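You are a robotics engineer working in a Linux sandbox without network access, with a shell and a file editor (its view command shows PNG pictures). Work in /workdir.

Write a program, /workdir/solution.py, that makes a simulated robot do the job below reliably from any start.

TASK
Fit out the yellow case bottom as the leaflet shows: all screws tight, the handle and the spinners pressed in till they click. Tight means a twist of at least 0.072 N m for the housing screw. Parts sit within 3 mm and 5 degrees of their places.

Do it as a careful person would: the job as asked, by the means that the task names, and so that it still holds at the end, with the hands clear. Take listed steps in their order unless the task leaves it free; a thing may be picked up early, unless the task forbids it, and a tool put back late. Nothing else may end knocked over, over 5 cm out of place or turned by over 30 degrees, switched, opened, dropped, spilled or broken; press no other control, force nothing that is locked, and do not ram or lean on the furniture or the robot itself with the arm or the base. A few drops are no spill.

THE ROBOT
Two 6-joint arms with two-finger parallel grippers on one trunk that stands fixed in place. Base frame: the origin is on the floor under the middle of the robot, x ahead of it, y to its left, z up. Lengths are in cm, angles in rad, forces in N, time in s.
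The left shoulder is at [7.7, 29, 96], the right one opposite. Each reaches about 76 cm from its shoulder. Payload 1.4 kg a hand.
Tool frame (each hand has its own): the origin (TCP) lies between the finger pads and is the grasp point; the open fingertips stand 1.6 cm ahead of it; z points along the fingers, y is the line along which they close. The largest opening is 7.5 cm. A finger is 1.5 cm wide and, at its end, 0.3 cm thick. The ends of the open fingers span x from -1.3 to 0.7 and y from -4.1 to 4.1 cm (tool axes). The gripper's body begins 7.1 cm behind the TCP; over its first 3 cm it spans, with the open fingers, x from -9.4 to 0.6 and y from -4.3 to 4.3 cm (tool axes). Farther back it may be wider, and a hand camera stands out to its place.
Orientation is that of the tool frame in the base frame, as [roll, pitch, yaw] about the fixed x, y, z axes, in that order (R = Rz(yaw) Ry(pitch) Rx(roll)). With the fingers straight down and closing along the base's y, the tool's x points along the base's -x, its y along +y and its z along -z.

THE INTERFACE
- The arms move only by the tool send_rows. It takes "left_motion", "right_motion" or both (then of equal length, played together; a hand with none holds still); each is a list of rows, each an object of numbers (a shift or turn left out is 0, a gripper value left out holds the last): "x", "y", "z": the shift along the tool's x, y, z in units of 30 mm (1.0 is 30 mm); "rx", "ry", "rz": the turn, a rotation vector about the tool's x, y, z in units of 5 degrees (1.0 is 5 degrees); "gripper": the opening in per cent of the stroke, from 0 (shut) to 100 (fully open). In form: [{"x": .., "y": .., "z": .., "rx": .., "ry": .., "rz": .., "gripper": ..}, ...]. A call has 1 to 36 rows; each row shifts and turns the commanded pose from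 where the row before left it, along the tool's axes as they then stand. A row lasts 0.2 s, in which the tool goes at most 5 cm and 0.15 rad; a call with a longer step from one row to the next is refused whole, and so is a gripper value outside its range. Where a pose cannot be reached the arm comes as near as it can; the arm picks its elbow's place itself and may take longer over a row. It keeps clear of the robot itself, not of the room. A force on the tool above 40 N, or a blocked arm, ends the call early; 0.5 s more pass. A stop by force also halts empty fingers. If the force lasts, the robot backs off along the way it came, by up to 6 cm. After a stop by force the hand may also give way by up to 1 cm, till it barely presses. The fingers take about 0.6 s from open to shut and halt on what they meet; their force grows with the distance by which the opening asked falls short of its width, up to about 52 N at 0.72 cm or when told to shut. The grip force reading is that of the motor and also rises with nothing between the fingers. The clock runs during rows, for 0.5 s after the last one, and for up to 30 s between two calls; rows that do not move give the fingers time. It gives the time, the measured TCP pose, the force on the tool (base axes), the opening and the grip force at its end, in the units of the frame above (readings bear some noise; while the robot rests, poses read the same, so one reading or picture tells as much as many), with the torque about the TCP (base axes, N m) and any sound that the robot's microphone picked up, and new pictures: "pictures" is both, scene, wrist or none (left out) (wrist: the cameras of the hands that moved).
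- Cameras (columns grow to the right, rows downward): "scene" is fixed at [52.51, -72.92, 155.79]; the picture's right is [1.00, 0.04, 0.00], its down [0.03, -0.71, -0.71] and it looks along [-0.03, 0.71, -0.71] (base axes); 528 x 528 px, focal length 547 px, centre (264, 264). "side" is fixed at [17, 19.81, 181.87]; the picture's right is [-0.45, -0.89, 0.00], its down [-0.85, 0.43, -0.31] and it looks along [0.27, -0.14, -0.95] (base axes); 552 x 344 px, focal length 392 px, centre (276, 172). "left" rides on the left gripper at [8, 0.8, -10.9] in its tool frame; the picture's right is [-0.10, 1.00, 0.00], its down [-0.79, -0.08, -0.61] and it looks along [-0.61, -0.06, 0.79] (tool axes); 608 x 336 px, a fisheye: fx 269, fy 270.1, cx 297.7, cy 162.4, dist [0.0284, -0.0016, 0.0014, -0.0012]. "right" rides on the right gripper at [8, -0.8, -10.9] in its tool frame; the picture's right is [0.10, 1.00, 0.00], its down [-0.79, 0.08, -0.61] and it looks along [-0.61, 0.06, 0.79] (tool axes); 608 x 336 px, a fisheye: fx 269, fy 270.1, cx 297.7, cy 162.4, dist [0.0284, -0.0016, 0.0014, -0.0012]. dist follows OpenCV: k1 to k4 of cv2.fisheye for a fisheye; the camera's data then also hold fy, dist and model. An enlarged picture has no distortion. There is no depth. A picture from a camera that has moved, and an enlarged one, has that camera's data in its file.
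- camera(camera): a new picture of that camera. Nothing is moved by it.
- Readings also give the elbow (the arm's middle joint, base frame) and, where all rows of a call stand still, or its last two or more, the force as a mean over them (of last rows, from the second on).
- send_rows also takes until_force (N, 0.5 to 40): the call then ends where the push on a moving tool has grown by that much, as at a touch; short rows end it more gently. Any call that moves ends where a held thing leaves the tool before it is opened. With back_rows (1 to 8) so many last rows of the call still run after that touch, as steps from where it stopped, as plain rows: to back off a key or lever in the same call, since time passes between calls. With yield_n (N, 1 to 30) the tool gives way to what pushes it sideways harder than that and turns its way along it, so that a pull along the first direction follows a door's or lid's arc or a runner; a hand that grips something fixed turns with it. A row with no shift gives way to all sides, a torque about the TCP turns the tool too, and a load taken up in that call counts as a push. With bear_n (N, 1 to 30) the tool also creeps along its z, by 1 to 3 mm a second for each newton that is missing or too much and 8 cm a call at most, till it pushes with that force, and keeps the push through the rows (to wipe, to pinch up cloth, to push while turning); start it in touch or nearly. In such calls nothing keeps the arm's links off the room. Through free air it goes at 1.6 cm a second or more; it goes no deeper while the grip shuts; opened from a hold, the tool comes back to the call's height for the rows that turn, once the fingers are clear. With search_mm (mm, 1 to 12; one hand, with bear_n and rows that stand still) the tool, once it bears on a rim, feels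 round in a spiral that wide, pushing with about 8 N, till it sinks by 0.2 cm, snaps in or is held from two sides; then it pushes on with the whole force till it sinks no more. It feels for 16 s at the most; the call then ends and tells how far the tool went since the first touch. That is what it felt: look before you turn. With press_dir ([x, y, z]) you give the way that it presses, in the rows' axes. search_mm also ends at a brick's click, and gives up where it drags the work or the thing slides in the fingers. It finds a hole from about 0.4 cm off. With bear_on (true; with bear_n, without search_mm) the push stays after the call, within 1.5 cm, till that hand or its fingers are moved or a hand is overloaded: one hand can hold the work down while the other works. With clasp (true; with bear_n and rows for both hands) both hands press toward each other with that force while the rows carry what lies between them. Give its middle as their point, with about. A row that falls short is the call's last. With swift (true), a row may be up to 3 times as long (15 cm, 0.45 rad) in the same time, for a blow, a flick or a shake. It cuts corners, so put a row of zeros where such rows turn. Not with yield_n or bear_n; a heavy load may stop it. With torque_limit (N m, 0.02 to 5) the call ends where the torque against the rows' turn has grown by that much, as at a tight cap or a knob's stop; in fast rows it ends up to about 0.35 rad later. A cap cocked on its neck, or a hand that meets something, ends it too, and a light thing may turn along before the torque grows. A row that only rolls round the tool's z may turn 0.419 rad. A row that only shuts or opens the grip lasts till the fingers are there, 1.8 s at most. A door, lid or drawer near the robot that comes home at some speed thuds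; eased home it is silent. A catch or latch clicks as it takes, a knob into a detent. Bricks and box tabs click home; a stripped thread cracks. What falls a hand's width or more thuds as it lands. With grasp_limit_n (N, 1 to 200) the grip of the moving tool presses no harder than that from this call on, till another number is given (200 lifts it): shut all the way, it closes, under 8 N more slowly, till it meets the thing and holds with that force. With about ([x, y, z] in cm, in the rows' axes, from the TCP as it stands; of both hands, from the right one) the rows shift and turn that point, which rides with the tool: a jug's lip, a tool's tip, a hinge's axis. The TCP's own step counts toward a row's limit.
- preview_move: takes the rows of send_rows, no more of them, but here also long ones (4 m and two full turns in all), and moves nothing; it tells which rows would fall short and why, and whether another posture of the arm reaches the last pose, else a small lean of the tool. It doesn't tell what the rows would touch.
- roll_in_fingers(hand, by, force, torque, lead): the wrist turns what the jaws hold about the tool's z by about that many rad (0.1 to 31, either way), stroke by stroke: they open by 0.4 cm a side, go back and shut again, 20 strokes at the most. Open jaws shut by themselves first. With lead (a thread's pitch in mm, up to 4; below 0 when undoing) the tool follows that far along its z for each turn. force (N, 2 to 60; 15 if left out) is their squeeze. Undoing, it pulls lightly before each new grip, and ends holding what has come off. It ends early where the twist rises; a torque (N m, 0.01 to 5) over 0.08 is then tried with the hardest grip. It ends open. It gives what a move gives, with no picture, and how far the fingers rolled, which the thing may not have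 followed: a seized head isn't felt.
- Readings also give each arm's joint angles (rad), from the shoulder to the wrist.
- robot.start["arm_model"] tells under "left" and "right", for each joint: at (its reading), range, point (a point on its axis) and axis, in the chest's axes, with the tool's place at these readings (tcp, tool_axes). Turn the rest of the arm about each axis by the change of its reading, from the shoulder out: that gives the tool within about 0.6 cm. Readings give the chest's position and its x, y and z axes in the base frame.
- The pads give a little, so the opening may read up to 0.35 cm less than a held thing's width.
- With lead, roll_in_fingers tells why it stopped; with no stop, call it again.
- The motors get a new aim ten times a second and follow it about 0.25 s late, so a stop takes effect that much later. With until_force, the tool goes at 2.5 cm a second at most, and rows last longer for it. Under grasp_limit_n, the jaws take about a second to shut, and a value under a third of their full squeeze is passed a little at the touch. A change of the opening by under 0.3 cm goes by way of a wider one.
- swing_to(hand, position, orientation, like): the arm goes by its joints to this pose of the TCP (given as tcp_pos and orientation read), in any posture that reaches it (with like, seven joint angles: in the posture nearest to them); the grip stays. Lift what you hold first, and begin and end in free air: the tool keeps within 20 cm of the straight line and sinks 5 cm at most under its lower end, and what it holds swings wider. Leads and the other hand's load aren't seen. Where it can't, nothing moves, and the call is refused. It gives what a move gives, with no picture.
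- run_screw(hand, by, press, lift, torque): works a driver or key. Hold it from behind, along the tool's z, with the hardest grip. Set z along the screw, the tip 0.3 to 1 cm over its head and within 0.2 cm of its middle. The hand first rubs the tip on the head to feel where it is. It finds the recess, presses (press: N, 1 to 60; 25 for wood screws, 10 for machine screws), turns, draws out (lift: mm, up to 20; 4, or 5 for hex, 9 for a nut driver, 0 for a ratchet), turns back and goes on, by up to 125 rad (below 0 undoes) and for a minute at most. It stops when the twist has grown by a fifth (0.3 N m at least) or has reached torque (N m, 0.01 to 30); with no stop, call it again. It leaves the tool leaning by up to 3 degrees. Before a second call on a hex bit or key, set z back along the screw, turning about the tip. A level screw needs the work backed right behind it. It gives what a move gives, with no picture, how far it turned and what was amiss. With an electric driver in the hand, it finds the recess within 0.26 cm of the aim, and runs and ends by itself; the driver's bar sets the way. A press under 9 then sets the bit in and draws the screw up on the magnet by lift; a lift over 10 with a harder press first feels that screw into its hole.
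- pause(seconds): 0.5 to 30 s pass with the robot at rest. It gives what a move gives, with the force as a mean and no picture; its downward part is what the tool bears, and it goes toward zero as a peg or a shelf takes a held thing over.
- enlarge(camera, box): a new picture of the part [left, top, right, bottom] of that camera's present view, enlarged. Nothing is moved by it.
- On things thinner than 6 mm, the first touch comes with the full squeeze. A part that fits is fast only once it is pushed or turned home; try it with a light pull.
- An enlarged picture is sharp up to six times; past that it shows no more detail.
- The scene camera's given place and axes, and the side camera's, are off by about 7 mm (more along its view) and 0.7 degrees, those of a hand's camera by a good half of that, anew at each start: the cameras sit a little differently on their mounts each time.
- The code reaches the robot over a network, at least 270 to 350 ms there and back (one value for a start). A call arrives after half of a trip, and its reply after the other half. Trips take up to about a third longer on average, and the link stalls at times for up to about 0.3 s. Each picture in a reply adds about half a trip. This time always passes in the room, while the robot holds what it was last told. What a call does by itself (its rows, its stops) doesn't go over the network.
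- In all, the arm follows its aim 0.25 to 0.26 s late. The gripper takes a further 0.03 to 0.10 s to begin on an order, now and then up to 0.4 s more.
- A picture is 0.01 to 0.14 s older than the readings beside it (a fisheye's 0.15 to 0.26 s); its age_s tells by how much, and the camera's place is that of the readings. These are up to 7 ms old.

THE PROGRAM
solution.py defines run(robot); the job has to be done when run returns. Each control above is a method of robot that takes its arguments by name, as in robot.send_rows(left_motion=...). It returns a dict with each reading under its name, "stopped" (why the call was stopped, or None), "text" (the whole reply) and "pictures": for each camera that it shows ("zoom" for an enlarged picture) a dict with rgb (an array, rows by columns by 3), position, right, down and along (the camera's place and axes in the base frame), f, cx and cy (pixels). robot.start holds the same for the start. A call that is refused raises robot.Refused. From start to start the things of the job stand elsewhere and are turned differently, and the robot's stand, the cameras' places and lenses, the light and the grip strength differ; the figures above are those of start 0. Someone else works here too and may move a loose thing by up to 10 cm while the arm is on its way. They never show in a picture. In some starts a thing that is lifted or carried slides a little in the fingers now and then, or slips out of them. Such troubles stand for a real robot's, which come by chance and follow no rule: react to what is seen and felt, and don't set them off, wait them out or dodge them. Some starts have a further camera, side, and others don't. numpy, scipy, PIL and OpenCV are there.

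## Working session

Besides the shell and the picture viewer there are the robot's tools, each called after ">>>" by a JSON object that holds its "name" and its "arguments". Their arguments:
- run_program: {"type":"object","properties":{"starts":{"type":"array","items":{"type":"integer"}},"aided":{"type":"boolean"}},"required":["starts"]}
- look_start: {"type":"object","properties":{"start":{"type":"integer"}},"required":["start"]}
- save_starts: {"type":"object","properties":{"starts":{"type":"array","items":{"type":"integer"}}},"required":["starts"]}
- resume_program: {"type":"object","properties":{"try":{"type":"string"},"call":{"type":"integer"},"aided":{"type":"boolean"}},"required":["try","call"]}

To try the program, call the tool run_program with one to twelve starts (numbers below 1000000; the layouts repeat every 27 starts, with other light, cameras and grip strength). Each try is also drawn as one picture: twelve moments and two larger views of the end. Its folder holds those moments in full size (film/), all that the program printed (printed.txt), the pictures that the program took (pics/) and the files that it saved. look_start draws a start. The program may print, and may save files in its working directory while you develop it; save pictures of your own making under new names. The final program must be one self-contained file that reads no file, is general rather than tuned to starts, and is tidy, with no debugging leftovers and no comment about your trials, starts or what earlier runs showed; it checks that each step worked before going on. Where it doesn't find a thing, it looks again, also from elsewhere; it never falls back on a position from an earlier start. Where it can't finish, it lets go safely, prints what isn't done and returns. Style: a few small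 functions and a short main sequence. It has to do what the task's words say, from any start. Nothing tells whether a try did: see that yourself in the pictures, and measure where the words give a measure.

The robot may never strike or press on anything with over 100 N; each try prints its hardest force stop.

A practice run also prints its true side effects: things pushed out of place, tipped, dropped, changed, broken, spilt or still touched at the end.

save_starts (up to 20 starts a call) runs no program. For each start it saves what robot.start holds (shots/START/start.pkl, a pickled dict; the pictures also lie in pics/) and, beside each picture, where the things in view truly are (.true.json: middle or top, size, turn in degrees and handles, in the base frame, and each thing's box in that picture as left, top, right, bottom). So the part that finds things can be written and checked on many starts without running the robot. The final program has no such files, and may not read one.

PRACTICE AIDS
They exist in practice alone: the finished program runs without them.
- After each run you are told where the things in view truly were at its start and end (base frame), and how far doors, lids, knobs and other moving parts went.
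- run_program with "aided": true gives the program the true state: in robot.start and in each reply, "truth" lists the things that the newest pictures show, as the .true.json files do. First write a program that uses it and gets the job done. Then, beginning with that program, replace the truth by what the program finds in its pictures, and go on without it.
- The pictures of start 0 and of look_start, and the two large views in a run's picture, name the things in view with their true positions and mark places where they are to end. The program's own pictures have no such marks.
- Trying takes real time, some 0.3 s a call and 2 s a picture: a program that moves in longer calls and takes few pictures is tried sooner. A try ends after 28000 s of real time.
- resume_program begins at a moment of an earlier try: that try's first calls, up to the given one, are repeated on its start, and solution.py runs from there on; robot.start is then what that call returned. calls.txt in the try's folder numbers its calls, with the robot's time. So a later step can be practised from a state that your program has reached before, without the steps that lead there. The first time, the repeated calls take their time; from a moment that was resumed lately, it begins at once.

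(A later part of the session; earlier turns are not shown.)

```bash
cd /workdir && cat src/a_head.py src/b_shapes.py src/c_vision.py
```

```text
import cv2
import numpy as np
from scipy.optimize import least_squares
from scipy.spatial import ConvexHull
from scipy.spatial.transform import Rotation

DEG = np.pi / 180
UP = np.array([0.0, 0.0, 1.0])


# ---------------------------------------------------------------- poses (4 x 4 matrices, cm)

def pose(shift=(0, 0, 0), turn=(0, 0, 0)):
    T = np.eye(4)
    T[:3, :3] = Rotation.from_rotvec(turn).as_matrix()
    T[:3, 3] = shift
    return T


def frame(axes, origin):
    return pose(origin, Rotation.from_matrix(axes).as_rotvec())


def hand(position, heading, tilt):
    """Tool pose with the fingers down, leaning forward by tilt in the direction of heading."""
    return pose(position, heading * UP) @ pose(turn=(0, np.pi - tilt, 0))


def flat(x=0.0, y=0.0, z=0.0, yaw=0.0):
    return pose((x, y, z), yaw * UP)


def inv(T):
    return np.linalg.inv(T)


def apply(T, points):
    return np.asarray(points, float) @ T[:3, :3].T + T[:3, 3]


def yaw_of(T):
    return np.arctan2(T[1, 0], T[0, 0])


def wrap(angle):
    return (angle + np.pi) % (2 * np.pi) - np.pi


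def unit(v):
    return v / (np.linalg.norm(v, axis=-1, keepdims=True) + 1e-12)


def gap(A, B):
    """Shift and turn, in base axes, that take pose A to pose B."""
    return np.r_[B[:3, 3] - A[:3, 3], Rotation.from_matrix(B[:3, :3] @ A[:3, :3].T).as_rotvec()]


def nudged(T, step):
    """Pose T shifted and turned about its own origin, in base axes."""
    out = pose(turn=step[3:]) @ T
    out[:3, 3] = T[:3, 3] + step[:3]
    return out




def raised(T, height):
    return flat(z=height) @ T


def between(A, B, count):
    """So many poses on the straight way from A to B, the last being B."""
    return np.array([nudged(A, gap(A, B) * (k + 1) / count) for k in range(count)])
# ---------------------------------------------------------------- shapes of the things

DARK, YELLOW, BLUE, LIGHT, WOOD, HUB, STEEL, BLACK = range(8)


class Shape:
    """A union of convex solids, each given as (corner points, tone), with points along its edges."""

    def __init__(self, solids, spacing=0.3):
        self.solids, self.spacing, self.hulls, rows = solids, spacing, [], []
        self.boxes = np.array([(points.min(axis=0), points.max(axis=0)) for points, _ in solids])
        self.low, self.high = self.boxes[:, 0].min(axis=0), self.boxes[:, 1].max(axis=0)
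        for points, tone in solids:
            hull = ConvexHull(points)
            middle = (hull.min_bound + hull.max_bound) / 2
            self.hulls.append((np.unique(hull.equations.round(6), axis=0), tone, middle,
                               np.linalg.norm(hull.points - middle, axis=1).max()))
            for i, k in np.argwhere(hull.neighbors > np.arange(len(hull.neighbors))[:, None]):
                n1, n2 = hull.equations[[i, hull.neighbors[i, k]], :3]
                a, b = hull.points[np.delete(hull.simplices[i], k)]
                length = np.linalg.norm(b - a)
                if n1 @ n2 < 0.9999 and length > 0.03:
                    count = int(np.ceil(length / spacing))
                    rows += [np.r_[a + (b - a) * (j + 0.5) / count, (b - a) / length, n1, n2] for j in range(count)]
        self.points, self.tangents, self.normals1, self.normals2 = np.split(np.array(rows), 4, axis=1)

    def cast(self, eye, rays):
        """Distance, tone and face normal of the first hit of each ray, all in the shape's axes."""
        depth, tones, faces = np.full(len(rays), np.inf), np.full(len(rays), BLUE), np.zeros((len(rays), 3))
        for planes, tone, middle, radius in self.hulls:
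            near = np.flatnonzero((middle - eye) @ (middle - eye) - (rays @ (middle - eye)) ** 2 < radius ** 2)
            slope = rays[near] @ planes[:, :3].T + 1e-12
            reach = -(planes[:, :3] @ eye + planes[:, 3]) / slope
            entry = np.where(slope < 0, reach, -np.inf)
            first = entry.max(axis=1)
            hit = (first > 0) & (first < np.where(slope > 0, reach, np.inf).min(axis=1)) & (first < depth[near])
            depth[near[hit]], tones[near[hit]] = first[hit], tone
            faces[near[hit]] = planes[entry[hit].argmax(axis=1), :3]
        return depth, tones, faces


def box(xs, ys, zs):
    return np.array([(x, y, z) for x in xs for y in ys for z in zs], float)


def lathe(profile, x=0.0, y=0.0, sides=20):
    """Points of a body turned about the vertical through (x, y); the profile lists (radius, z)."""
    angles = np.arange(sides) * 2 * np.pi / sides
    return np.array([(x + r * np.cos(a), y + r * np.sin(a), z) for r, z in profile for a in angles])


def disc(radius, z, x=0.0, y=0.0, sides=20):
    return lathe([(radius, z - 0.02), (radius, z + 0.004)], x, y, sides)


def rounded(xs, ys, zs, radius):
    """Points of a box with rounded edges."""
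    core = box(*[(low + radius, high - radius) for low, high in (xs, ys, zs)])
    return (core[:, None] + radius * unit(box(*[(-1, 0, 1)] * 3))).reshape(-1, 3)


def moved(solids, T):
    return [(apply(T, points), tone) for points, tone in solids]


def joined(shapes):
    """One shape out of several, each given with its pose."""
    return Shape([solid for shape, T in shapes for solid in moved(shape.solids, T)], min(shape.spacing for shape, _ in shapes))


DECK, POCKET_FLOOR, FLANGE, BLOCK, HOLE_X, BORE_X = 4.0, 4.8, 0.47, 2.2, -2.4, 1.45
POCKETS = [flat(end * 11.8, side * 6.2, POCKET_FLOOR, np.pi * (end < 0)) for end in (1, -1) for side in (1, -1)]


def case_solids():
    arc = np.linspace(0, np.pi / 2, 6)
    profile = [(2.0, 0.0)] + [(1.3 + 0.7 * np.cos(a), DECK - 0.7 + 0.7 * np.sin(a)) for a in arc]
    corner = np.array([(15 + r * np.cos(a), 8.5 + r * np.sin(a), z) for r, z in profile for a in arc])
    solids = [(np.concatenate([corner * signs for signs in box((-1, 1), (-1, 1), (1,))]), YELLOW),
              (box((-15, 15), (-10.505, 10.505), (0, 1.1)), DARK), (box((-17.005, 17.005), (-8.5, 8.5), (0, 1.1)), DARK)]
    solids += [(lathe([(0.4, DECK), (0.4, 4.8), (0.3, 4.9)], x, 0, 12), DARK) for x in (-5, 5)]
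    wall = [(0.45, 0), (0.45, 0.4), (0.2, 0.4), (0.06, 0.2), (0.06, 0)]
    pocket = [(box((-4.15, 4.15), (-3.25, 3.25), (DECK - POCKET_FLOOR, 0)), YELLOW), (disc(0.27, 0, HOLE_X, 0, 12), DARK)]
    for k in (-1, 1):
        pocket.append((np.array([(k * (3.7 + out), y, z) for out, z in wall for y in (-3.25, 3.25)]), YELLOW))
        pocket.append((np.array([(x, k * (2.8 + out), z) for out, z in wall for x in (-4.15, 4.15)]), YELLOW))
    return solids + [solid for T in POCKETS for solid in moved(pocket, T)]


def spinner_solids():
    def turned(profile):
        return lathe(profile, sides=28)[:, [0, 2, 1]] + (1.6, 0, 3.6)
    solids = [(lathe([(1.4, 0), (1.4, 0.7)]), DARK), (lathe([(0.45, 0), (0.45, -1.8)], sides=12), STEEL),
              (np.vstack([turned([(1, -0.55), (1, 0.55)]), box((-0.8, 0.8), (-0.55, 0.55), (0.7,))]), DARK)]
    for k in (-1, 1):
        solids += [(turned([(2.3, k * 2.15), (2.44, k * 2.09), (2.5, k * 1.95), (2.5, k * 0.85), (2.44, k * 0.71), (2.3, k * 0.65)]), DARK),
                   (turned([(1.7, k * 2.13), (1.7, k * 2.154)]), HUB), (turned([(0.5, k * 2.13), (0.5, k * 2.158)]), DARK)]
    return solids


def finger_solids():
    """The finger on the tool's +y side, its inner face at y = 0."""
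    def section(z, inner, front, back, inset=0.0):
        return [(x, y, z) for x, outer in ((0.6 - inset, front), (-0.78 - 0.72 * (1.6 - z) + inset, back)) for y in (inner, outer)]
    knee = section(-1.25, 0.1, 0.77, 0.6)
    tip = section(1.62, 0.12, 0.24, 0.24, 0.12) + section(1.5, 0.08, 0.3, 0.3) + section(0.85, 0, 0.1, 0.1)
    return [(np.array(tip + knee), DARK), (np.array(knee + section(-5.3, 0.32, 2.43, 1.9)), DARK)]


CASE, SPINNER = Shape(case_solids()), Shape(spinner_solids())
HOUSING = Shape([(box((-3.7, -0.8), (-2.8, 2.8), (0, FLANGE)), DARK), (box((-0.8, 3.7), (-2.8, 2.8), (0, BLOCK)), DARK),
                 (disc(0.84, BLOCK, BORE_X), BLACK), (disc(0.66, FLANGE, HOLE_X, 0, 16), LIGHT),
                 (disc(0.3, FLANGE + 0.004, HOLE_X, 0, 12), DARK)], 0.2)
HANDLE = Shape([(rounded((-6.2, 6.2), (-1.2, 1.2), (2.3, 3.3), 0.37), DARK)]
               + [(box(xs, (-1.2, 1.2), (0, 2.4)), DARK) for xs in ((-6.2, -3.8), (3.8, 6.2))])
SCREW = Shape([(lathe([(0.45, 0), (0.45, 0.29), (0.36, 0.47)], sides=16), STEEL),
               (lathe([(0.25, 0), (0.25, -1.02), (0.16, -1.14)], sides=12), STEEL)], 0.06)
BUSH = Shape([(lathe([(1.3, 0), (1.3, 0.4)], sides=24), LIGHT), (lathe([(0.8, 0), (0.8, -1.2)]), LIGHT), (disc(0.56, 0.4), STEEL)], 0.15)
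SCREW_RACK = Shape([(box((-7.8, 7.8), (-1.6, 1.6), (0, 1.2)), DARK)])
BUSH_RACK = Shape([(box((-7.8, 7.8), (-1.6, 1.6), (0, 1.2)), WOOD)])
SPINNER_RACK = Shape([(box((-6.2, 6.2), (-6.2, 6.2), (0, 2.2)), WOOD)])
DRIVER = Shape([(lathe(profile, sides=12)[:, [2, 0, 1]] + 1.55 * UP, tone) for profile, tone in (
    ([(0.8, -10.2), (1.45, -9.4), (1.6, -7.3)], YELLOW), ([(1.6, -7.3), (1.55, -3.5), (1.15, -1)], DARK),
    ([(1.15, -1), (1.3, 0.4), (0.9, 1.3)], YELLOW), ([(0.27, 1.3), (0.27, 10.2)], STEEL))])
SCREW_SLOTS, BUSH_SLOTS = ([flat(x, 0, z) for x in (-6, -2, 2, 6)] for z in (1.55, 1.6))
SPINNER_SLOTS = [pose((x, y, 2.25), (0, 2 * DEG, 0)) for x in (-4.5, 4.5) for y in (-4.5, 4.5)]
FINGERS = [Shape([(points * (1, k, 1), tone) for points, tone in finger_solids()], 0.15) for k in (-1, 1)]
PALM = Shape([(box((-9.4, 0.6), (-6.4, 6.4), (-12, -5.3)), DARK)], 20)


def gripper(T, width):
    """The shapes of a gripper at tool pose T, with their poses."""
    return [(finger, T @ flat(y=k * width / 2)) for k, finger in zip((-1, 1), FINGERS)] + [(PALM, T)]
# ---------------------------------------------------------------- seeing

class View:
    """A picture with the pose of its camera, and the other things that may hide what is looked for."""

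    def __init__(self, picture, camera, others=()):
        self.camera, self.eye, self.others = camera, camera[:3, 3], list(others)
        self.focal = np.array([picture["f"], picture.get("fy", picture["f"])])
        self.dist = picture.get("dist")
        self.centre = np.array([picture["cx"], picture["cy"]]) - 0.5
        self.rgb = cv2.GaussianBlur(picture["rgb"].astype(np.float32), (0, 0), 0.7)
        self.size = np.array(self.rgb.shape[1::-1])
        self.tones = tone_maps(self.rgb)

    def project(self, points):
        v = (points - self.eye) @ self.camera[:3, :3]
        if self.dist is None:
            return self.centre + self.focal * v[..., :2] / np.maximum(v[..., 2:], 1e-3)
        side = np.linalg.norm(v[..., :2], axis=-1, keepdims=True) + 1e-9
        angle = np.arctan2(side, v[..., 2:])
        bend = np.polyval([*self.dist[::-1], 1], np.minimum(angle, 1.3) ** 2)
        return self.centre + self.focal * v[..., :2] / side * angle * bend

    def rays(self, pixels):
        v = (pixels - self.centre) / self.focal
        if self.dist is None:
            return unit(np.c_[v, np.ones(len(v))]) @ self.camera[:3, :3].T
        angle = radius = np.linalg.norm(v, axis=1) + 1e-9
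        for _ in range(4):
            angle = radius / np.polyval([*self.dist[::-1], 1], angle ** 2)
        return np.c_[v * (np.sin(angle) / radius)[:, None], np.cos(angle)] @ self.camera[:3, :3].T

    def inside(self, pixels):
        ok = np.all((pixels > 3) & (pixels < self.size - 4), axis=-1)
        return ok if self.dist is None else ok & (np.linalg.norm(pixels - self.centre, axis=-1) < 0.47 * self.size[0])

    def cast(self, things, pixels):
        """Distance, tone, face normal and number of the thing that each pixel should show."""
        rays, count = self.rays(pixels), len(pixels)
        depth, tones, faces, which = np.full(count, np.inf), np.full(count, BLUE), np.zeros((count, 3)), np.full(count, -1)
        for i, (shape, T) in enumerate(things):
            d, tone, face = shape.cast(apply(inv(T), self.eye), rays @ T[:3, :3])
            hit = d < depth
            depth[hit], tones[hit], faces[hit], which[hit] = d[hit], tone[hit], face[hit] @ T[:3, :3].T, i
        return depth, tones, faces, which

    def share_shown(self, shape, T):
        """How much of a shape lies in the picture and in front of the other things."""
        points = apply(T, shape.points[::max(1, len(shape.points) // 150)])
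        pixels = self.project(points)
        return np.mean(self.inside(pixels) & (self.cast(self.others, pixels)[0] > np.linalg.norm(points - self.eye, axis=1) - 0.3))


def camera_pose(picture):
    return frame(np.transpose([picture["right"], picture["down"], picture["along"]]), picture["position"])


def sample(image, pixels):
    rows = np.asarray(pixels, np.float32).reshape(-1, pixels.shape[-2], 2)
    values = cv2.remap(image, rows, None, cv2.INTER_LINEAR, borderMode=cv2.BORDER_REPLICATE)
    return values.reshape(pixels.shape[:-1] + image.shape[2:])


LOOKS = np.array([(1, 0, 0, 0), (0, 1, 0, 0), (0, 0, 1, 0), (0, 0, 0, 1), (0.2, 0.2, 0, 0.6), (0.3, 0, 0.1, 0.6),
                  (0.5, 0, 0, 0.5), (1, 0, 0, 0)])
LEVELS = np.array([1, 3, 3, 4, 3, 3, np.nan, 0])


def tone_maps(rgb):
    """How well each pixel agrees, from 0 to 1, with DARK, YELLOW, BLUE and LIGHT."""
    def ramp(value, low, high):
        return np.clip((value - low) / (high - low), 0, 1)
    value = rgb.max(axis=2)
    bright = value / max(np.percentile(value[::4, ::4], 85), 90)
    warm = (rgb[..., 0] - rgb[..., 2]) / (rgb.sum(axis=2) + 40)
    dark = ramp(bright + 0.8 * np.maximum(warm, -0.5 * warm), 0.6, 0.42)
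    yellow, blue = ramp(warm, 0.08, 0.2) * (1 - dark), ramp(-warm, 0.12, 0.22) * (1 - dark)
    return np.dstack([dark, yellow, blue, 1 - dark - yellow - blue]).astype(np.float32)


class Outline:
    """The edge points of a shape that a view should show, and the tones on their two sides."""

    def __init__(self, view, shape, T, limit=900):
        points = apply(T, shape.points)
        toward = view.eye - points
        face1, face2 = (np.sum(n @ T[:3, :3].T * toward, axis=1) > 0 for n in (shape.normals1, shape.normals2))
        sharp = np.sum(shape.normals1 * shape.normals2, axis=1) < 0.75
        pixels = view.project(points)
        keep = np.flatnonzero(((face1 != face2) | (face1 & sharp)) & view.inside(pixels))
        points, pixels, distance = points[keep], pixels[keep], np.linalg.norm(toward[keep], axis=1)
        across = unit(view.project(points + 0.01 * shape.tangents[keep] @ T[:3, :3].T) - pixels)[:, ::-1] * (1, -1)
        things = [(shape, T)] + view.others
        found = view.cast(things, np.concatenate([pixels - across, pixels + across]))
        depth, tones, faces, which = (np.array(np.split(a, 2)) for a in found)
        slack = 0.05 + 5 * distance / view.focal[0]
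        seen = (depth.max(axis=0) > distance - slack) & (depth.min(axis=0) > distance - 0.4 - 2 * slack)
        seen &= np.any((which == 0) & (depth < distance + slack), axis=0)
        seen &= (tones[0] != tones[1]) | (np.sum(faces[0] * faces[1], axis=1) < 0.8) | (np.ptp(np.minimum(depth, 999), axis=0) > 3 * slack)
        index = np.flatnonzero(seen)
        index = index[np.linspace(0, len(index) - 1, min(limit, len(index))).astype(int)]
        self.view, self.points, self.across, self.tones = view, shape.points[keep][index], across[index], tones[:, index]

    def motion(self, T):
        """Pixels of the points at pose T, and their rates of change with the six parts of a nudge."""
        pixels = self.view.project(apply(T, self.points))
        moved = [self.view.project(apply(nudged(T, 1e-4 * step), self.points)) for step in np.eye(6)]
        return pixels, (np.array(moved) - pixels) * 1e4

    def agreement(self, pixels, width):
        """How well the tones on both sides of the points agree with the picture, for many sets of pixels."""
        marked = np.flatnonzero(self.tones[0] != self.tones[1])
        pixels, across = pixels[..., marked, :], self.across[marked]
        signs = (LOOKS[self.tones[1, marked]] - LOOKS[self.tones[0, marked]]) / 2
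        maps = cv2.GaussianBlur(self.view.tones, (0, 0), width / 2)
        step = sample(maps, pixels + width * across) - sample(maps, pixels - width * across)
        return np.sum(step * signs, axis=(-1, -2)) / max(len(marked), 1)

    def offsets(self, pixels, reach):
        """For each point, how far off the best edge of the picture lies and how clear that edge is."""
        steps = np.arange(-reach - 1.5, reach + 1.6, 0.5)
        along = self.across[:, None, ::-1] * (1, -1)
        line = pixels[:, None] + steps[:, None] * self.across[:, None]
        profile = sum(sample(self.view.rgb, line + k * along) for k in (-1, 0, 1)) / 3
        slope = profile[:, 4:] - profile[:, :-4]
        size = np.linalg.norm(slope, axis=2)
        lighter = np.nan_to_num(LEVELS[self.tones[1]] - LEVELS[self.tones[0]]) * (self.tones.min(axis=0) != BLUE)
        warmer = (1.0 * (self.tones[1] == YELLOW) - (self.tones[0] == YELLOW))
        wrong = np.where((warmer != 0)[:, None], warmer[:, None] * (slope[..., 0] - slope[..., 2]), lighter[:, None] * slope.sum(axis=2)) < 0
        contrast = size / (np.linalg.norm(profile[:, 2:-2], axis=2) + 30)
        typical = np.where(self.tones[0] != self.tones[1], 0.35, 0.08)[:, None]
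        peak = (size[:, 1:-1] >= size[:, :-2]) & (size[:, 1:-1] > size[:, 2:]) & ~wrong[:, 1:-1]
        clear = peak * (contrast ** 2 / (contrast ** 2 + typical ** 2))[:, 1:-1]
        best = np.argmax(clear * np.exp(-0.7 * (steps[3:-3] / reach) ** 2), axis=1)
        rows = np.arange(len(best))
        before, at, after = (size[rows, best + k] for k in range(3))
        shift = np.clip(0.25 * (after - before) / np.maximum(2 * at - before - after, 1e-6), -0.25, 0.25)
        return steps[3:-3][best] + shift, clear[rows, best]


def rough_fit(outline, T, spread):
    """Search the poses within the given spread of T for the one whose tones agree best with the picture."""
    pixels, rates = outline.motion(T)
    draws = np.random.default_rng(0).standard_normal((600, 6))
    best, root = np.zeros(6), np.eye(6)
    rates = (spread.T @ rates.reshape(6, -1))
    for _ in range(7):
        trials = best + draws @ root.T
        moves = (trials @ rates).reshape(len(trials), -1, 2)
        width = np.clip(0.35 * np.median(moves.std(axis=0)), 1.5, 10)
        score = outline.agreement(pixels + moves, width) - 0.003 * np.sum(trials ** 2, axis=1)
        elite = trials[np.argsort(-score)[:25]]
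        best, root = elite.mean(axis=0), np.linalg.cholesky(1.3 * np.cov(elite.T) + 0.1 * root @ root.T)
    return nudged(T, spread @ best)


def fine_fit(outlines, T, prior, spread, reaches):
    """Pull the outlines onto the pictures' edges. Gives the pose, the share of points that match, and the covariance."""
    stiff = np.linalg.inv(spread @ spread.T)
    for reach in reaches:
        rows, offsets, clears = [], [], []
        for outline in outlines:
            pixels, rates = outline.motion(T)
            offset, clear = outline.offsets(pixels, reach)
            rows.append(np.sum(rates * outline.across, axis=2).T)
            offsets.append(offset)
            clears.append(clear)
        A, b, clear, step = np.concatenate(rows), np.concatenate(offsets), np.concatenate(clears), np.zeros(6)
        for scale in (1.0, 0.6, 0.4, 0.3):
            weight = 0.5 * clear / (1 + ((b - A @ step) / (scale * reach)) ** 2) ** 2
            H = stiff + A.T @ (weight[:, None] * A)
            step = np.linalg.solve(H, stiff @ gap(T, prior) + A.T @ (weight * b))
        T = nudged(T, step)
    return T, np.mean((clear > 0.3) & (np.abs(b - A @ step) < 1.2)), np.linalg.inv(H)


def fit(views, shape, prior, spread, start=None, first="rough"):
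    """Pose of a shape near the prior pose; spread maps six unit deviations to a nudge."""
    T = prior if start is None else start
    for stage in (first, (5, 4, 3), (2.5, 2, 2, 2)):
        outlines = [o for o in (Outline(v, shape, T, 300 if stage is first else 900) for v in views) if len(o.points) > 12]
        if not outlines:
            return prior, 0.0, spread @ spread.T
        if stage == "rough":
            T = rough_fit(outlines[0], T, spread)
        else:
            T, match, covariance = fine_fit(outlines, T, prior, spread, stage)
    return T, match, covariance


def best_fit(views, shape, prior, spread, enough=0.8, tries=6):
    """Like fit, but from further first guesses for as long as the outline matches poorly."""
    best, draws = fit(views, shape, prior, spread), np.random.default_rng(1)
    for k in range(tries):
        if best[1] < enough:
            vague = spread @ np.linalg.eigh(inv(spread) @ best[2] @ inv(spread).T)[1][:, -1]
            start, first = [(prior, (16, 12, 9, 7)), (nudged(best[0], 0.7 * vague), (12, 9, 7)), (nudged(best[0], -0.7 * vague), (12, 9, 7)),
                            (nudged(prior, spread @ draws.standard_normal(6) * 0.7), "rough")][min(k, 3)]
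            best = max(best, fit(views, shape, prior, spread, start, first), key=lambda found: found[1])
    return best


def loose(shift, turn, rise=None, lean=None):
    """Spread of a pose: level shift, turn about the vertical, and, if they differ, height and lean."""
    rise, lean = shift if rise is None else rise, turn if lean is None else lean
    return np.diag([shift, shift, rise, lean * DEG, lean * DEG, turn * DEG])


def seen_from(eye, T, shift, turn):
    """Spread of a pose that comes from the camera itself being off."""
    spread = loose(shift, turn)
    spread[:3, 3:] = turn * DEG * np.cross(np.eye(3), T[:3, 3] - eye).T
    return spread


def scan(view, shape, rest, middle, radius, count):
    """Likely poses of a shape that lies like the pose rest, but anywhere round middle and at any heading."""
    corners = apply(rest, box(*zip(shape.low, shape.high)))
    low, high = corners.min(axis=0), corners.max(axis=0)
    margin = 0.5 + 0.06 * (high - low).max()
    grid = box(*[np.linspace(low[k] - margin, high[k] + margin, 13) for k in (0, 1)], (high[2] + 1,))
    eye = rest[:3, 3] + 1000 * UP
    depth, tones, _ = shape.cast(apply(inv(rest), eye), unit(grid - eye) @ rest[:3, :3])
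    on = np.isfinite(depth)
    points = np.c_[grid[:, :2], np.where(on, eye[2] - depth, low[2])] - rest[:3, 3]
    weights = np.where(on[:, None], LOOKS[tones] / on.sum(), (1 - LOOKS[tones[on]].mean(axis=0)) / (~on).sum())
    step = margin / 1.5
    spots = box(*[np.arange(c - radius, c + radius, step) for c in middle[:2]], (rest[2, 3],))
    pixels = view.project(spots + (high[2] - rest[2, 3]) / 2 * UP)
    keep = view.inside(pixels) & (sample(view.tones, pixels[None])[0, :, BLUE] < 0.6) & (view.cast(view.others, pixels)[3] < 0)
    spots, yaws, maps = spots[keep], np.arange(0, 360, 12) * DEG, cv2.GaussianBlur(view.tones, (0, 0), 1.5)
    if not len(spots):
        return []
    scores = np.array([np.sum(sample(maps, view.project(spots[:, None] + apply(flat(yaw=yaw), points))) * weights, axis=(1, 2))
                       for yaw in yaws])
    found = []
    while len(found) < count and scores.max() > 1.2:
        k, i = np.unravel_index(scores.argmax(), scores.shape)
        found.append(nudged(rest, np.r_[spots[i] - rest[:3, 3], yaws[k] * UP]))
        scores[np.ix_(np.abs(wrap(yaws - yaws[k])) < 0.7, np.linalg.norm(spots - spots[i], axis=1) < 3 * margin)] = 0
    return found
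```

```bash
cd /workdir && cat src/d_arm.py src/e_bench.py
```

```text
# ---------------------------------------------------------------- the arms

class Trouble(Exception):
    """A step didn't work out."""


EASY_POSTURE = np.array([0.0, 0.7, 1.2, 0.7, 1.57, 0.0])
STIFFNESS = np.array([8000, 8000, 8000, 1000, 1000, 1000])  # N cm per rad
FRICTION = np.array([0.007, 0.018, 0.012, 0.009, 0.008, 0.007])  # rad by which a joint trails its aim
SHAKE = np.array([0.007, 0.03, -0.025, -0.012, 0.009, 0.008])
PLAY = np.array([0.12, 0.04, 0.04, 0.04, 0.12, 0.12]) * DEG  # slack that the readings don't show
STRETCHED = 0.55  # elbow angle under which the arm is hard to steer
WIDE = 7.5


class Chain:
    """The joints of one arm, from the robot's own model of it."""

    def __init__(self, start, side):
        model = start["arm_model"][side]
        chest = frame(np.transpose(start["chest axes"]), start["chest position"])
        self.moving = np.flatnonzero(np.ptp(model["range"], axis=1) > 0)
        self.rest, self.limits = np.array(model["at"])[self.moving], np.array(model["range"])[self.moving].T
        self.axes = unit(np.array(model["axis"])[self.moving] @ chest[:3, :3].T)
        self.points = apply(chest, model["point"])[self.moving]
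        self.tool = chest @ frame(np.transpose(model["tool_axes"]), model["tcp"])

    def forward(self, q):
        """Tool poses, Jacobians and joint places for rows of joint angles."""
        T, axes, points = np.tile(np.eye(4), (len(q), 1, 1)), [], []
        for axis, point, angle in zip(self.axes, self.points, (q - self.rest).T):
            axes.append(T[:, :3, :3] @ axis)
            points.append(T[:, :3, :3] @ point + T[:, :3, 3])
            T[:, :3, :3] = T[:, :3, :3] @ Rotation.from_rotvec(np.outer(angle, axis)).as_matrix()
            T[:, :3, 3] = points[-1] - T[:, :3, :3] @ point
        T, axes, points = T @ self.tool, np.stack(axes, axis=1), np.stack(points, axis=1)
        return T, np.concatenate([np.cross(axes, T[:, None, :3, 3] - points), axes], axis=2).transpose(0, 2, 1), points

    def pose(self, q):
        return self.forward(q[None])[0][0]

    def jacobian(self, q):
        return self.forward(q[None])[1][0]

    def inverse(self, targets, seed=EASY_POSTURE, rounds=40, elbow=0.0):
        """Joint angles for many tool poses, with the elbow bent by so much at least, and how far each falls short (cm)."""
        targets, weight = np.reshape(targets, (-1, 4, 4)), np.array([1, 1, 1, 20, 20, 20])
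        q, short, change = np.tile(seed, (len(targets), 1)), np.ones(len(targets)), np.ones(len(targets))
        low, high = np.where(np.arange(6) == 2, elbow, self.limits[0]), self.limits[1]
        for _ in range(rounds):
            busy = np.flatnonzero(change > 1e-5)
            if len(busy):
                T, J, _ = self.forward(q[busy])
                turn = Rotation.from_matrix(targets[busy, :3, :3] @ T[:, :3, :3].transpose(0, 2, 1)).as_rotvec()
                miss, Jt = np.c_[targets[busy, :3, 3] - T[:, :3, 3], turn] * weight, J.transpose(0, 2, 1) * weight
                for _ in range(2):
                    step = np.linalg.solve(Jt @ Jt.transpose(0, 2, 1) + 0.3 * np.eye(6), Jt @ miss[..., None])[..., 0]
                    Jt = Jt * np.where(step < 0, q[busy] > low, q[busy] < high)[..., None]
                change[busy], short[busy] = np.abs(step).max(axis=1), np.linalg.norm(miss, axis=1)
                q[busy] = np.clip(q[busy] + step / np.maximum(change[busy, None] / 0.4, 1), low, high)
        return q, short


def shaken(aims, levels):
    """Aims with a to-and-fro of every joint added, which frees the joints from their friction."""
    return aims + np.outer(levels * (-1.0) ** np.arange(len(levels))[::-1], SHAKE)


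class Arm:
    """An arm with its gripper and camera. Poses are true ones: those read, corrected by the measured offsets."""

    def __init__(self, robot, side):
        self.robot, self.side, self.chain = robot, side, Chain(robot.start, side)
        self.offsets, self.mount = np.zeros(6), np.eye(4)
        self.held, self.grip, self.parked, self.clicks = None, np.eye(4), False, 0
        self.read(robot.start)
        self.aim = self.q
        self.lens = inv(self.pose) @ camera_pose(robot.start["pictures"][side])
        self.fisheye = View(robot.start["pictures"][side], np.eye(4))

    def read(self, reply):
        def value(name):
            return np.array(reply[f"{self.side}_{name}"])
        T = frame(Rotation.from_euler("xyz", value("orientation")).as_matrix(), value("tcp_pos"))
        self.q = self.chain.inverse(T, value("joint angles")[self.chain.moving])[0][0]
        self.width, self.force, self.reply = float(value("width")), value("contact_force"), reply
        self.clicks += sum(line.count("snap") + line.count("click") for line in reply["text"].splitlines() if line.startswith("heard"))

    @property
    def pose(self):
        return self.chain.pose(self.q + self.offsets)

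    def aims(self, poses, forces=(0, 0, 0), at=None):
        """Aims for the joints that bring the tool to the poses, there to push with the forces at a point."""
        q = self.chain.inverse(poses, self.q, elbow=STRETCHED)[0]
        T, J, _ = self.chain.forward(q)
        forces = np.atleast_2d(forces) + np.zeros((len(q), 3))
        torques = np.cross(0 * T[:, :3, 3] if at is None else at - T[:, :3, 3], forces)
        return q - self.offsets + (np.c_[forces, torques][:, None] @ J)[:, 0] / STIFFNESS

    def swing(self, T):
        q = self.chain.inverse(T, elbow=STRETCHED)[0][0] - self.offsets
        goal, like = self.chain.pose(q), np.zeros(7)
        like[self.chain.moving] = q
        angles = Rotation.from_matrix(goal[:3, :3]).as_euler("xyz")
        self.read(self.robot.swing_to(hand=self.side, position=goal[:3, 3].tolist(), orientation=angles.tolist(), like=like.tolist()))
        self.aim = q
        self.play([q] * 3)

    def play(self, aims, opening=None, pace=1.0, **options):
        """Send the joints through the aims, one row each, or more where a step is too long for the pace."""
        path, openings = [self.aim], []
        for aim, width in zip(aims, np.broadcast_to(opening, len(aims))):
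            move = self.chain.jacobian((path[-1] + aim) / 2) @ (aim - path[-1])
            size = max(np.linalg.norm(move[:3]) / 4, np.linalg.norm(move[3:]) / 0.13, np.abs(aim - path[-1]).max() / 0.2)
            path += list(np.linspace(path[-1], aim, int(size / pace) + 2)[1:])
            openings += [width] * (int(size / pace) + 1)
        poses, rows = self.chain.forward(np.array(path))[0], []
        for step, width in zip(inv(poses[:-1]) @ poses[1:], openings):
            values = np.r_[step[:3, 3] / 3, Rotation.from_matrix(step[:3, :3]).as_rotvec() / (5 * DEG)]
            rows.append(dict(zip(("x", "y", "z", "rx", "ry", "rz"), values.round(6).tolist())))
            if width is not None:
                rows[-1]["gripper"] = float(np.clip(width / WIDE, 0, 1) * 100)
        self.aim, self.parked = path[-1], False
        for first in range(0, len(rows), 36):
            self.read(self.robot.send_rows(**{f"{self.side}_motion": rows[first:first + 36]}, **options))
            if self.reply["stopped"]:
                self.aim = self.q
                raise Trouble(self.reply["stopped"])

    def glide(self, T):
        """Go to T, shaking the joints less and less so that they end in the middle of their friction."""
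        count = int(np.linalg.norm(gap(self.pose, T)[:3]) / 0.6)
        aims = self.aims(np.array([*between(self.pose, T, count + 1)] + [T] * 10))
        self.play(shaken(aims, np.r_[[1.6] * count, np.linspace(2, 0.5, 10), 0]))
        bound = np.array([0.35] * 3 + [0.01] * 3)
        self.aim = self.aims(nudged(T, 0.4 * np.clip(gap(T, self.pose), -bound, bound)))[0]
        log('    glide', gap(T, self.pose) * [1, 1, 1, 57, 57, 57], 'q2 %.2f' % self.q[2], 'F', self.force)  #L

    def settle(self, T, within, weights=np.eye(3), tries=4):
        """Come to rest at T in free air, as exactly as the readings tell."""
        for _ in range(tries):
            self.glide(T)
            if np.linalg.norm(weights @ gap(self.pose, T)[:3]) < within:
                return

    def leading(self, poses, forces=(0, 0, 0), at=None):
        """Aims that draw the tool from the first pose through the others, running ahead by the joints' friction."""
        leads = [0 * FRICTION]
        for step in np.diff(self.aims(poses), axis=0):
            leads.append(np.clip(leads[-1] + 12 * step, -FRICTION, FRICTION))
        return self.aims(poses, forces, at) + [leads[1], *leads[1:]]

    def lift(self, height):
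        """Go straight up."""
        T = raised(self.pose, height)
        aims = self.leading(np.array([self.pose, *between(self.pose, T, 2 + int(height / 0.7))]))
        self.play([*aims, aims[-1], self.aims(T)[0]], pace=0.5)
        log('    lift', gap(T, self.pose) * [1, 1, 1, 57, 57, 57], 'F', self.force, 'w', self.width)  #L

    def fall_line(self):
        """The tool's motion per cm of sinking when the shoulder alone turns, and that turn."""
        rates = self.chain.jacobian(self.q)[:3, 1]
        return rates / -rates[2], np.eye(6)[1] / -rates[2]

    def lower(self, height):
        """Come down to a height, or to a light touch, by the shoulder alone, which keeps the tool on a known line."""
        turn = self.fall_line()[1]
        aim = self.aims(self.pose)[0] + np.sign(turn) * 0.7 * FRICTION
        for _ in range(4):
            left = self.pose[2, 3] - height
            if left > 0.1:
                self.play(np.linspace(aim, aim + 0.8 * left * turn, 3))
                aim = self.aim
                log('    lower: left %.2f -> %.2f' % (left, self.pose[2, 3] - height), 'F', self.force)  #L

    def bear(self, T, forces, at, level=1.0, **options):
        """Stay at T and push with one force after the other, shaking the joints."""
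        aims = self.aims(np.array([T] * len(forces)), forces, at)
        self.play(shaken(aims, level * np.minimum(1, np.arange(len(aims))[::-1] / 3)), **options)
        log('    bear', forces[-1], gap(T, self.pose) * [1, 1, 1, 57, 57, 57], 'F', self.force, 'w', self.width)  #L

    def set_fingers(self, opening, force=200):
        self.play([self.aims(self.pose)[0]] * 2, opening, grasp_limit_n=force)

    def picture(self, point=None, radius=None):
        """The hand camera's whole picture, or one enlarged round a point, and the camera's true pose."""
        if point is None:
            picture = self.robot.camera(camera=self.side)["pictures"][self.side]
        else:
            local = apply(inv(self.pose @ self.mount @ self.lens), point)
            size = self.fisheye.size
            half = np.clip(self.fisheye.focal[0] * np.arctan(radius / np.linalg.norm(local)), 45, size[1] / 2 - 1)
            centre = np.clip(self.fisheye.project(local), half, size - half - 1)
            corners = np.r_[centre - half, centre + half].astype(int).tolist()
            picture = self.robot.enlarge(camera=self.side, box=corners)["pictures"]["zoom"]
        read, crept = self.chain.pose(self.q), np.array(picture["position"]) - apply(self.chain.pose(self.q), self.lens[:3, 3])
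        self.q = self.chain.inverse(nudged(read, np.r_[crept, 0, 0, 0]), self.q)[0][0]
        return picture, self.pose @ self.mount @ inv(self.chain.pose(self.q)) @ camera_pose(picture)


# ---------------------------------------------------------------- the bench and what is on it

CAMERA = np.array([8, 0, -10.9])


class Thing:
    """A thing with its pose T, the thing that it sits on or in (None: the table or a hand), and its due pose there."""

    def __init__(self, name, shape, T, base=None):
        self.name, self.shape, self.T, self.base = name, shape, T, base
        self.local, self.fitted = inv(base.T) @ T if base else None, False


def hand_points(width):
    """Points on the skin of a gripper, in its tool frame; the fingers' ends come first."""
    ends = [(x, k * (width / 2 + y), z) for k in (-1, 1) for z, thick in ((1.6, 0.25), (0.7, 0.4), (-0.2, 0.55), (-1, 0.7))
            for x in np.linspace(0.6, -0.6 - 0.85 * (1.6 - z), 3) for y in (0, thick)]
    blades = [(x, k * (width / 2 + y), z) for k in (-1, 1) for z, thick in ((-2.5, 1.3), (-4, 1.9), (-5.3, 2.4))
              for x in np.linspace(0.6, -0.6 - 0.85 * (1.6 - z), 3) for y in (0, thick)]
    body = box((0.6, -4.4, -9.4), (-4.5, -1.5, 1.5, 4.5), (-5.5, -10, -16))
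    camera = CAMERA + box((-1.4, 1.4), (-2.1, 0, 2.1), (-2.6, 0.2)) @ pose(turn=(0, -0.66, 0))[:3, :3].T
    return np.array(ends), np.vstack([blades, body, camera])


class Bench:
    """Both arms and all that is known of the things on the table."""

    def __init__(self, robot):
        self.robot, self.things, self.table = robot, [], 74.0
        self.arms = self.left, self.right = Arm(robot, "left"), Arm(robot, "right")

    def add(self, name, shape, T, base=None):
        self.things.append(Thing(name, shape, T, base))
        return self.things[-1]

    def named(self, name):
        return [thing for thing in self.things if thing.name == name]

    def bearers(self, thing):
        """The thing and all that it sits on, the lowest first."""
        return self.bearers(thing.base) + [thing] if thing else []

    def riders(self, thing):
        direct = [other for other in self.things if other.base is thing]
        return direct + [rider for other in direct for rider in self.riders(other)]

    def put(self, thing, T):
        """Note a new pose of a thing; what sits on it goes along."""
        change = T @ inv(thing.T)
        for other in [thing] + self.riders(thing):
            other.T = change @ other.T

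    def upright(self, thing):
        return flat(*thing.T[:2, 3], self.table, yaw_of(thing.T))

    def clearance(self, points, without=()):
        """Least distance of each set of points from the table and the things."""
        least = points[..., 2] - self.table
        for thing in self.things:
            if thing not in without:
                local, shape = apply(inv(thing.T), points), thing.shape
                near = np.all((local > shape.low - 4) & (local < shape.high + 4), axis=-1)
                beyond = np.maximum(shape.boxes[:, 0] - local[near, None], local[near, None] - shape.boxes[:, 1])
                distance = np.linalg.norm(np.maximum(beyond, 0), axis=2) + np.minimum(beyond.max(axis=2), 0)
                least[near] = np.minimum(least[near], distance.min(axis=1))
        return least.min(axis=-1)

    # ---- moving about

    def room(self, arm, poses):
        """Clearance of the hand and what it holds at each of the poses."""
        points = np.vstack(hand_points(arm.width))
        if arm.held:
            points = np.vstack([points, apply(arm.grip, arm.held.shape.points[::7])])
        return self.clearance(placed(poses, points), [arm.held])

    def park(self, arm):
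        if not arm.parked:
            side = 1 if arm is self.left else -1
            self.travel(arm, raised(arm.pose, 4), make_way=False)
            self.travel(arm, hand((26, side * 42, 101), side * 0.5, 0), make_way=False)
            arm.swing(hand((26, side * 42, 101), side * 0.5, 0))
            arm.parked = True

    def travel(self, arm, T, opening=None, make_way=True):
        """Go to T, up and over whatever is in the way, with the other arm stood aside."""
        if make_way:
            self.park(self.right if arm is self.left else self.left)
        here, aim = arm.pose, arm.aims(T)[0]
        needed = min(2.0, *(self.room(arm, np.array([here, T])) - 0.1))
        for top in min(here[2, 3], T[2, 3]) + np.arange(0, 30, 1.5):
            ends = [raised(end, max(0, top - end[2, 3])) for end in (here, T)]
            up, down = arm.aims(between(here, ends[0], 2)), arm.aims(between(T, ends[1], 2))[::-1]
            room = self.room(arm, arm.chain.forward(np.linspace(up[-1], down[0], 30) + arm.offsets)[0])
            if room.min() > needed and (room[3:-3].min() > 2.0 or np.linalg.norm(gap(here, T)[:2]) < 3):
                break
        aims = [*up] * int(ends[0][2, 3] > here[2, 3]) + [*down] * int(ends[1][2, 3] > T[2, 3]) + [aim] * 3
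        arm.play(aims, opening, pace=0.6 if arm.held else 0.9)

    def viewpoint(self, arm, point, distance, turn=0.0, least_tilt=0):
        """The steepest pose in reach from which the hand camera sees a point just clear of the fingers."""
        outward = point - arm.chain.points[0]
        heading, sight = np.arctan2(outward[1], outward[0]) + turn, arm.lens[:3, 3] + distance * unit(np.array([-0.45, 0, 1]))
        poses = np.array([hand(point, heading, tilt * DEG) @ pose(-sight) for tilt in range(least_tilt, 65, 5)])
        short = arm.chain.inverse(poses, elbow=STRETCHED)[1]
        return poses[np.argmin(short + (self.room(arm, poses) < 3) * 5 + 0.01 * np.arange(len(poses)))]

    # ---- looking

    def look(self, arm, point=None, radius=None):
        picture, camera = arm.picture(point, radius)
        if arm.held:
            arm.held.T = arm.pose @ arm.grip
        view = View(picture, camera)
        view.gripper = gripper(arm.pose, arm.width)
        return view

    def measure(self, view, thing, prior, spread, enough=0.7, shape=None):
        """Fit a thing in a view, where the gripper and the other things may hide parts of it."""
        change, riders = prior @ inv(thing.T), self.riders(thing)
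        view.others = view.gripper + [(other.shape, change @ other.T if other in riders else other.T) for other in self.things
                                      if other is not thing and not (shape and other in riders)]
        return best_fit([view], shape or thing.shape, prior, spread, enough)


def placed(poses, points):
    return points @ poses[:, :3, :3].transpose(0, 2, 1) + poses[:, None, :3, 3]


def find_case(bench):
    """Roughly place the case from the room's cameras, with the arms out of the way if need be."""
    pictures = [bench.robot.start["pictures"]["scene"]]
    for _ in range(3):
        for picture in pictures:
            view = View(picture, camera_pose(picture))
            for guess in scan(view, CASE, flat(z=bench.table), (55, 0), 35, 2):
                T, match, _ = fit([view], CASE, guess, loose(2, 6, 1.5, 1))
                if match > 0.5:
                    return bench.add("case", CASE, flat(*T[:2, 3], bench.table, yaw_of(T) % np.pi - np.pi))
        for arm in bench.arms:
            bench.park(arm)
        pictures = [bench.robot.camera(camera=name)["pictures"][name] for name in ("scene", "left", "right")]
    raise Trouble("the case is not to be seen")


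def measure_mount(arm, views):
    """Where the camera really sits on the hand, from the fingers in its pictures."""
    shapes = gripper(np.eye(4), arm.width)
    for view in views:
        view.others = shapes[2:]
    arm.mount = inv(best_fit(views, joined(shapes[:2]), np.eye(4), seen_from(arm.lens[:3, 3], np.eye(4), 0.4, 0.4), 0.6)[0])


def solve_offsets(bench, case, sightings):
    """Joint offsets of both arms and the pose of the case that agree best with all sightings of it."""
    start = np.r_[case.T[:3, 3], yaw_of(case.T)]

    def misses(x):
        out = [x[:12] / (1.5 * DEG), (x[12:] - start) / (2, 2, 1, 2 * DEG)]
        for arm, q, seen, whiten in sightings:
            offsets = x[:6] if arm is bench.left else x[6:12]
            out.append(whiten @ gap(arm.chain.pose(q + offsets) @ seen, flat(*x[12:])))
        return np.concatenate(out)
    x = least_squares(misses, np.r_[bench.left.offsets, bench.right.offsets, start], loss="soft_l1", f_scale=2, x_scale="jac").x
    bench.left.offsets, bench.right.offsets, bench.table, case.T = x[:6], x[6:12], x[14], flat(*x[12:])


def calibrate(bench, case):
    """Each hand camera looks at the case from several sides, to learn how far the readings are off."""
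    sightings = []
    for arm, end in ((bench.left, -1), (bench.right, 1)):
        tour = [((end * 4, 0), 34, 0, 0), ((end * 9, -4), 24, 0.5, 0), ((end * 9, 3), 24, -0.5, 10),
                ((0, 0), 24, 0, 35), ((end * 6, -3), 22, end * 0.9, 20), ((-end * 4, -2), 24, -end * 0.3, 20)]
        for stop, (spot, distance, turn, tilt) in enumerate(tour):
            goal, first = bench.viewpoint(arm, apply(case.T, (*spot, DECK)), distance, turn, tilt), stop == 0
            if first:
                bench.park(bench.right if arm is bench.left else bench.left)
                arm.swing(goal)
            else:
                bench.travel(arm, goal)
            picture, camera = arm.picture()
            if first:
                measure_mount(arm, [View(picture, inv(arm.pose @ arm.mount) @ camera)])
                camera = arm.pose @ arm.mount @ inv(arm.chain.pose(arm.q)) @ camera_pose(picture)
            view = View(picture, camera, gripper(arm.pose, arm.width))
            T, match, covariance = best_fit([view], CASE, case.T, seen_from(view.eye, case.T, *((1.5, 3) if first else (0.6, 1))), 0.66, 10)
            if match > 0.6:
                slack = arm.chain.jacobian(arm.q) * PLAY
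                slack[:3] += np.cross(slack[3:].T, T[:3, 3] - arm.pose[:3, 3]).T
                noise = 4 * covariance + slack @ slack.T + loose(0.03, 0.05) ** 2
                sightings.append((arm, arm.q, inv(arm.pose) @ T, inv(np.linalg.cholesky(noise))))
                solve_offsets(bench, case, sightings)
        if sum(sighting[0] is arm for sighting in sightings) < 3:
            raise Trouble(f"the {arm.side} hand's camera doesn't make out the case")


def spot(bench, view, shape, middle, radius, wanted, without=(), rest=None):
    """Up to so many poses at which a view shows a shape lying on the table, other than where known things are."""
    view.others = view.gripper + [(thing.shape, thing.T) for thing in bench.things if thing not in without]
    guesses = scan(view, shape, flat(z=bench.table) if rest is None else rest, middle, radius, 3 + 3 * wanted)
    fits, found = [fit([view], shape, guess, loose(1, 8, 0.3, 0.5)) for guess in guesses], []
    for T, match, _ in sorted(fits, key=lambda result: -result[1]):
        if len(found) < wanted and match > 0.72 and view.share_shown(shape, T) > 0.75:
            found.append(T)
            view.others.append((shape, T))
    return found


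STOCK = {"housing": (HOUSING, 4, None, None, []), "handle": (HANDLE, 1, None, None, []),
         "screw rack": (SCREW_RACK, 1, "screw", SCREW, SCREW_SLOTS), "bush rack": (BUSH_RACK, 1, "bush", BUSH, BUSH_SLOTS),
         "spinner rack": (SPINNER_RACK, 1, "spinner", SPINNER, SPINNER_SLOTS), "screwdriver": (DRIVER, 1, None, None, [])}


def survey(bench):
    """Look over the table, from place to place, till all the things are found."""
    def missing():
        return {name: entry[1] - len(bench.named(name)) for name, entry in STOCK.items() if entry[1] > len(bench.named(name))}
    for x, y in ((44, -28), (60, -32), (45, 28), (63, 33), (70, 42), (50, 45), (42, 5), (44, -42), (68, -42), (72, 25), (66, -20)):
        arm, middle = bench.left if y > 0 else bench.right, np.array([x, y, bench.table])
        if set(missing()) - {"screwdriver"}:
            bench.travel(arm, bench.viewpoint(arm, middle, 34), WIDE)
            view = bench.look(arm)
            for name, wanted in missing().items():
                shape, _, part, part_shape, slots = STOCK[name]
                for T in spot(bench, view, joined([(shape, np.eye(4))] + [(part_shape, slot) for slot in slots]), middle, 28, wanted):
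                    thing = bench.add(name, shape, T)
                    for slot in slots:
                        bench.add(part, part_shape, T @ slot, thing)
                    bench.put(thing, bench.upright(thing))
                    log('found', name, T[:3, 3], yaw_of(T) / DEG)  #L
    if set(missing()) - {"screwdriver"}:
        raise Trouble(f"not found on the table: {missing()}")
```

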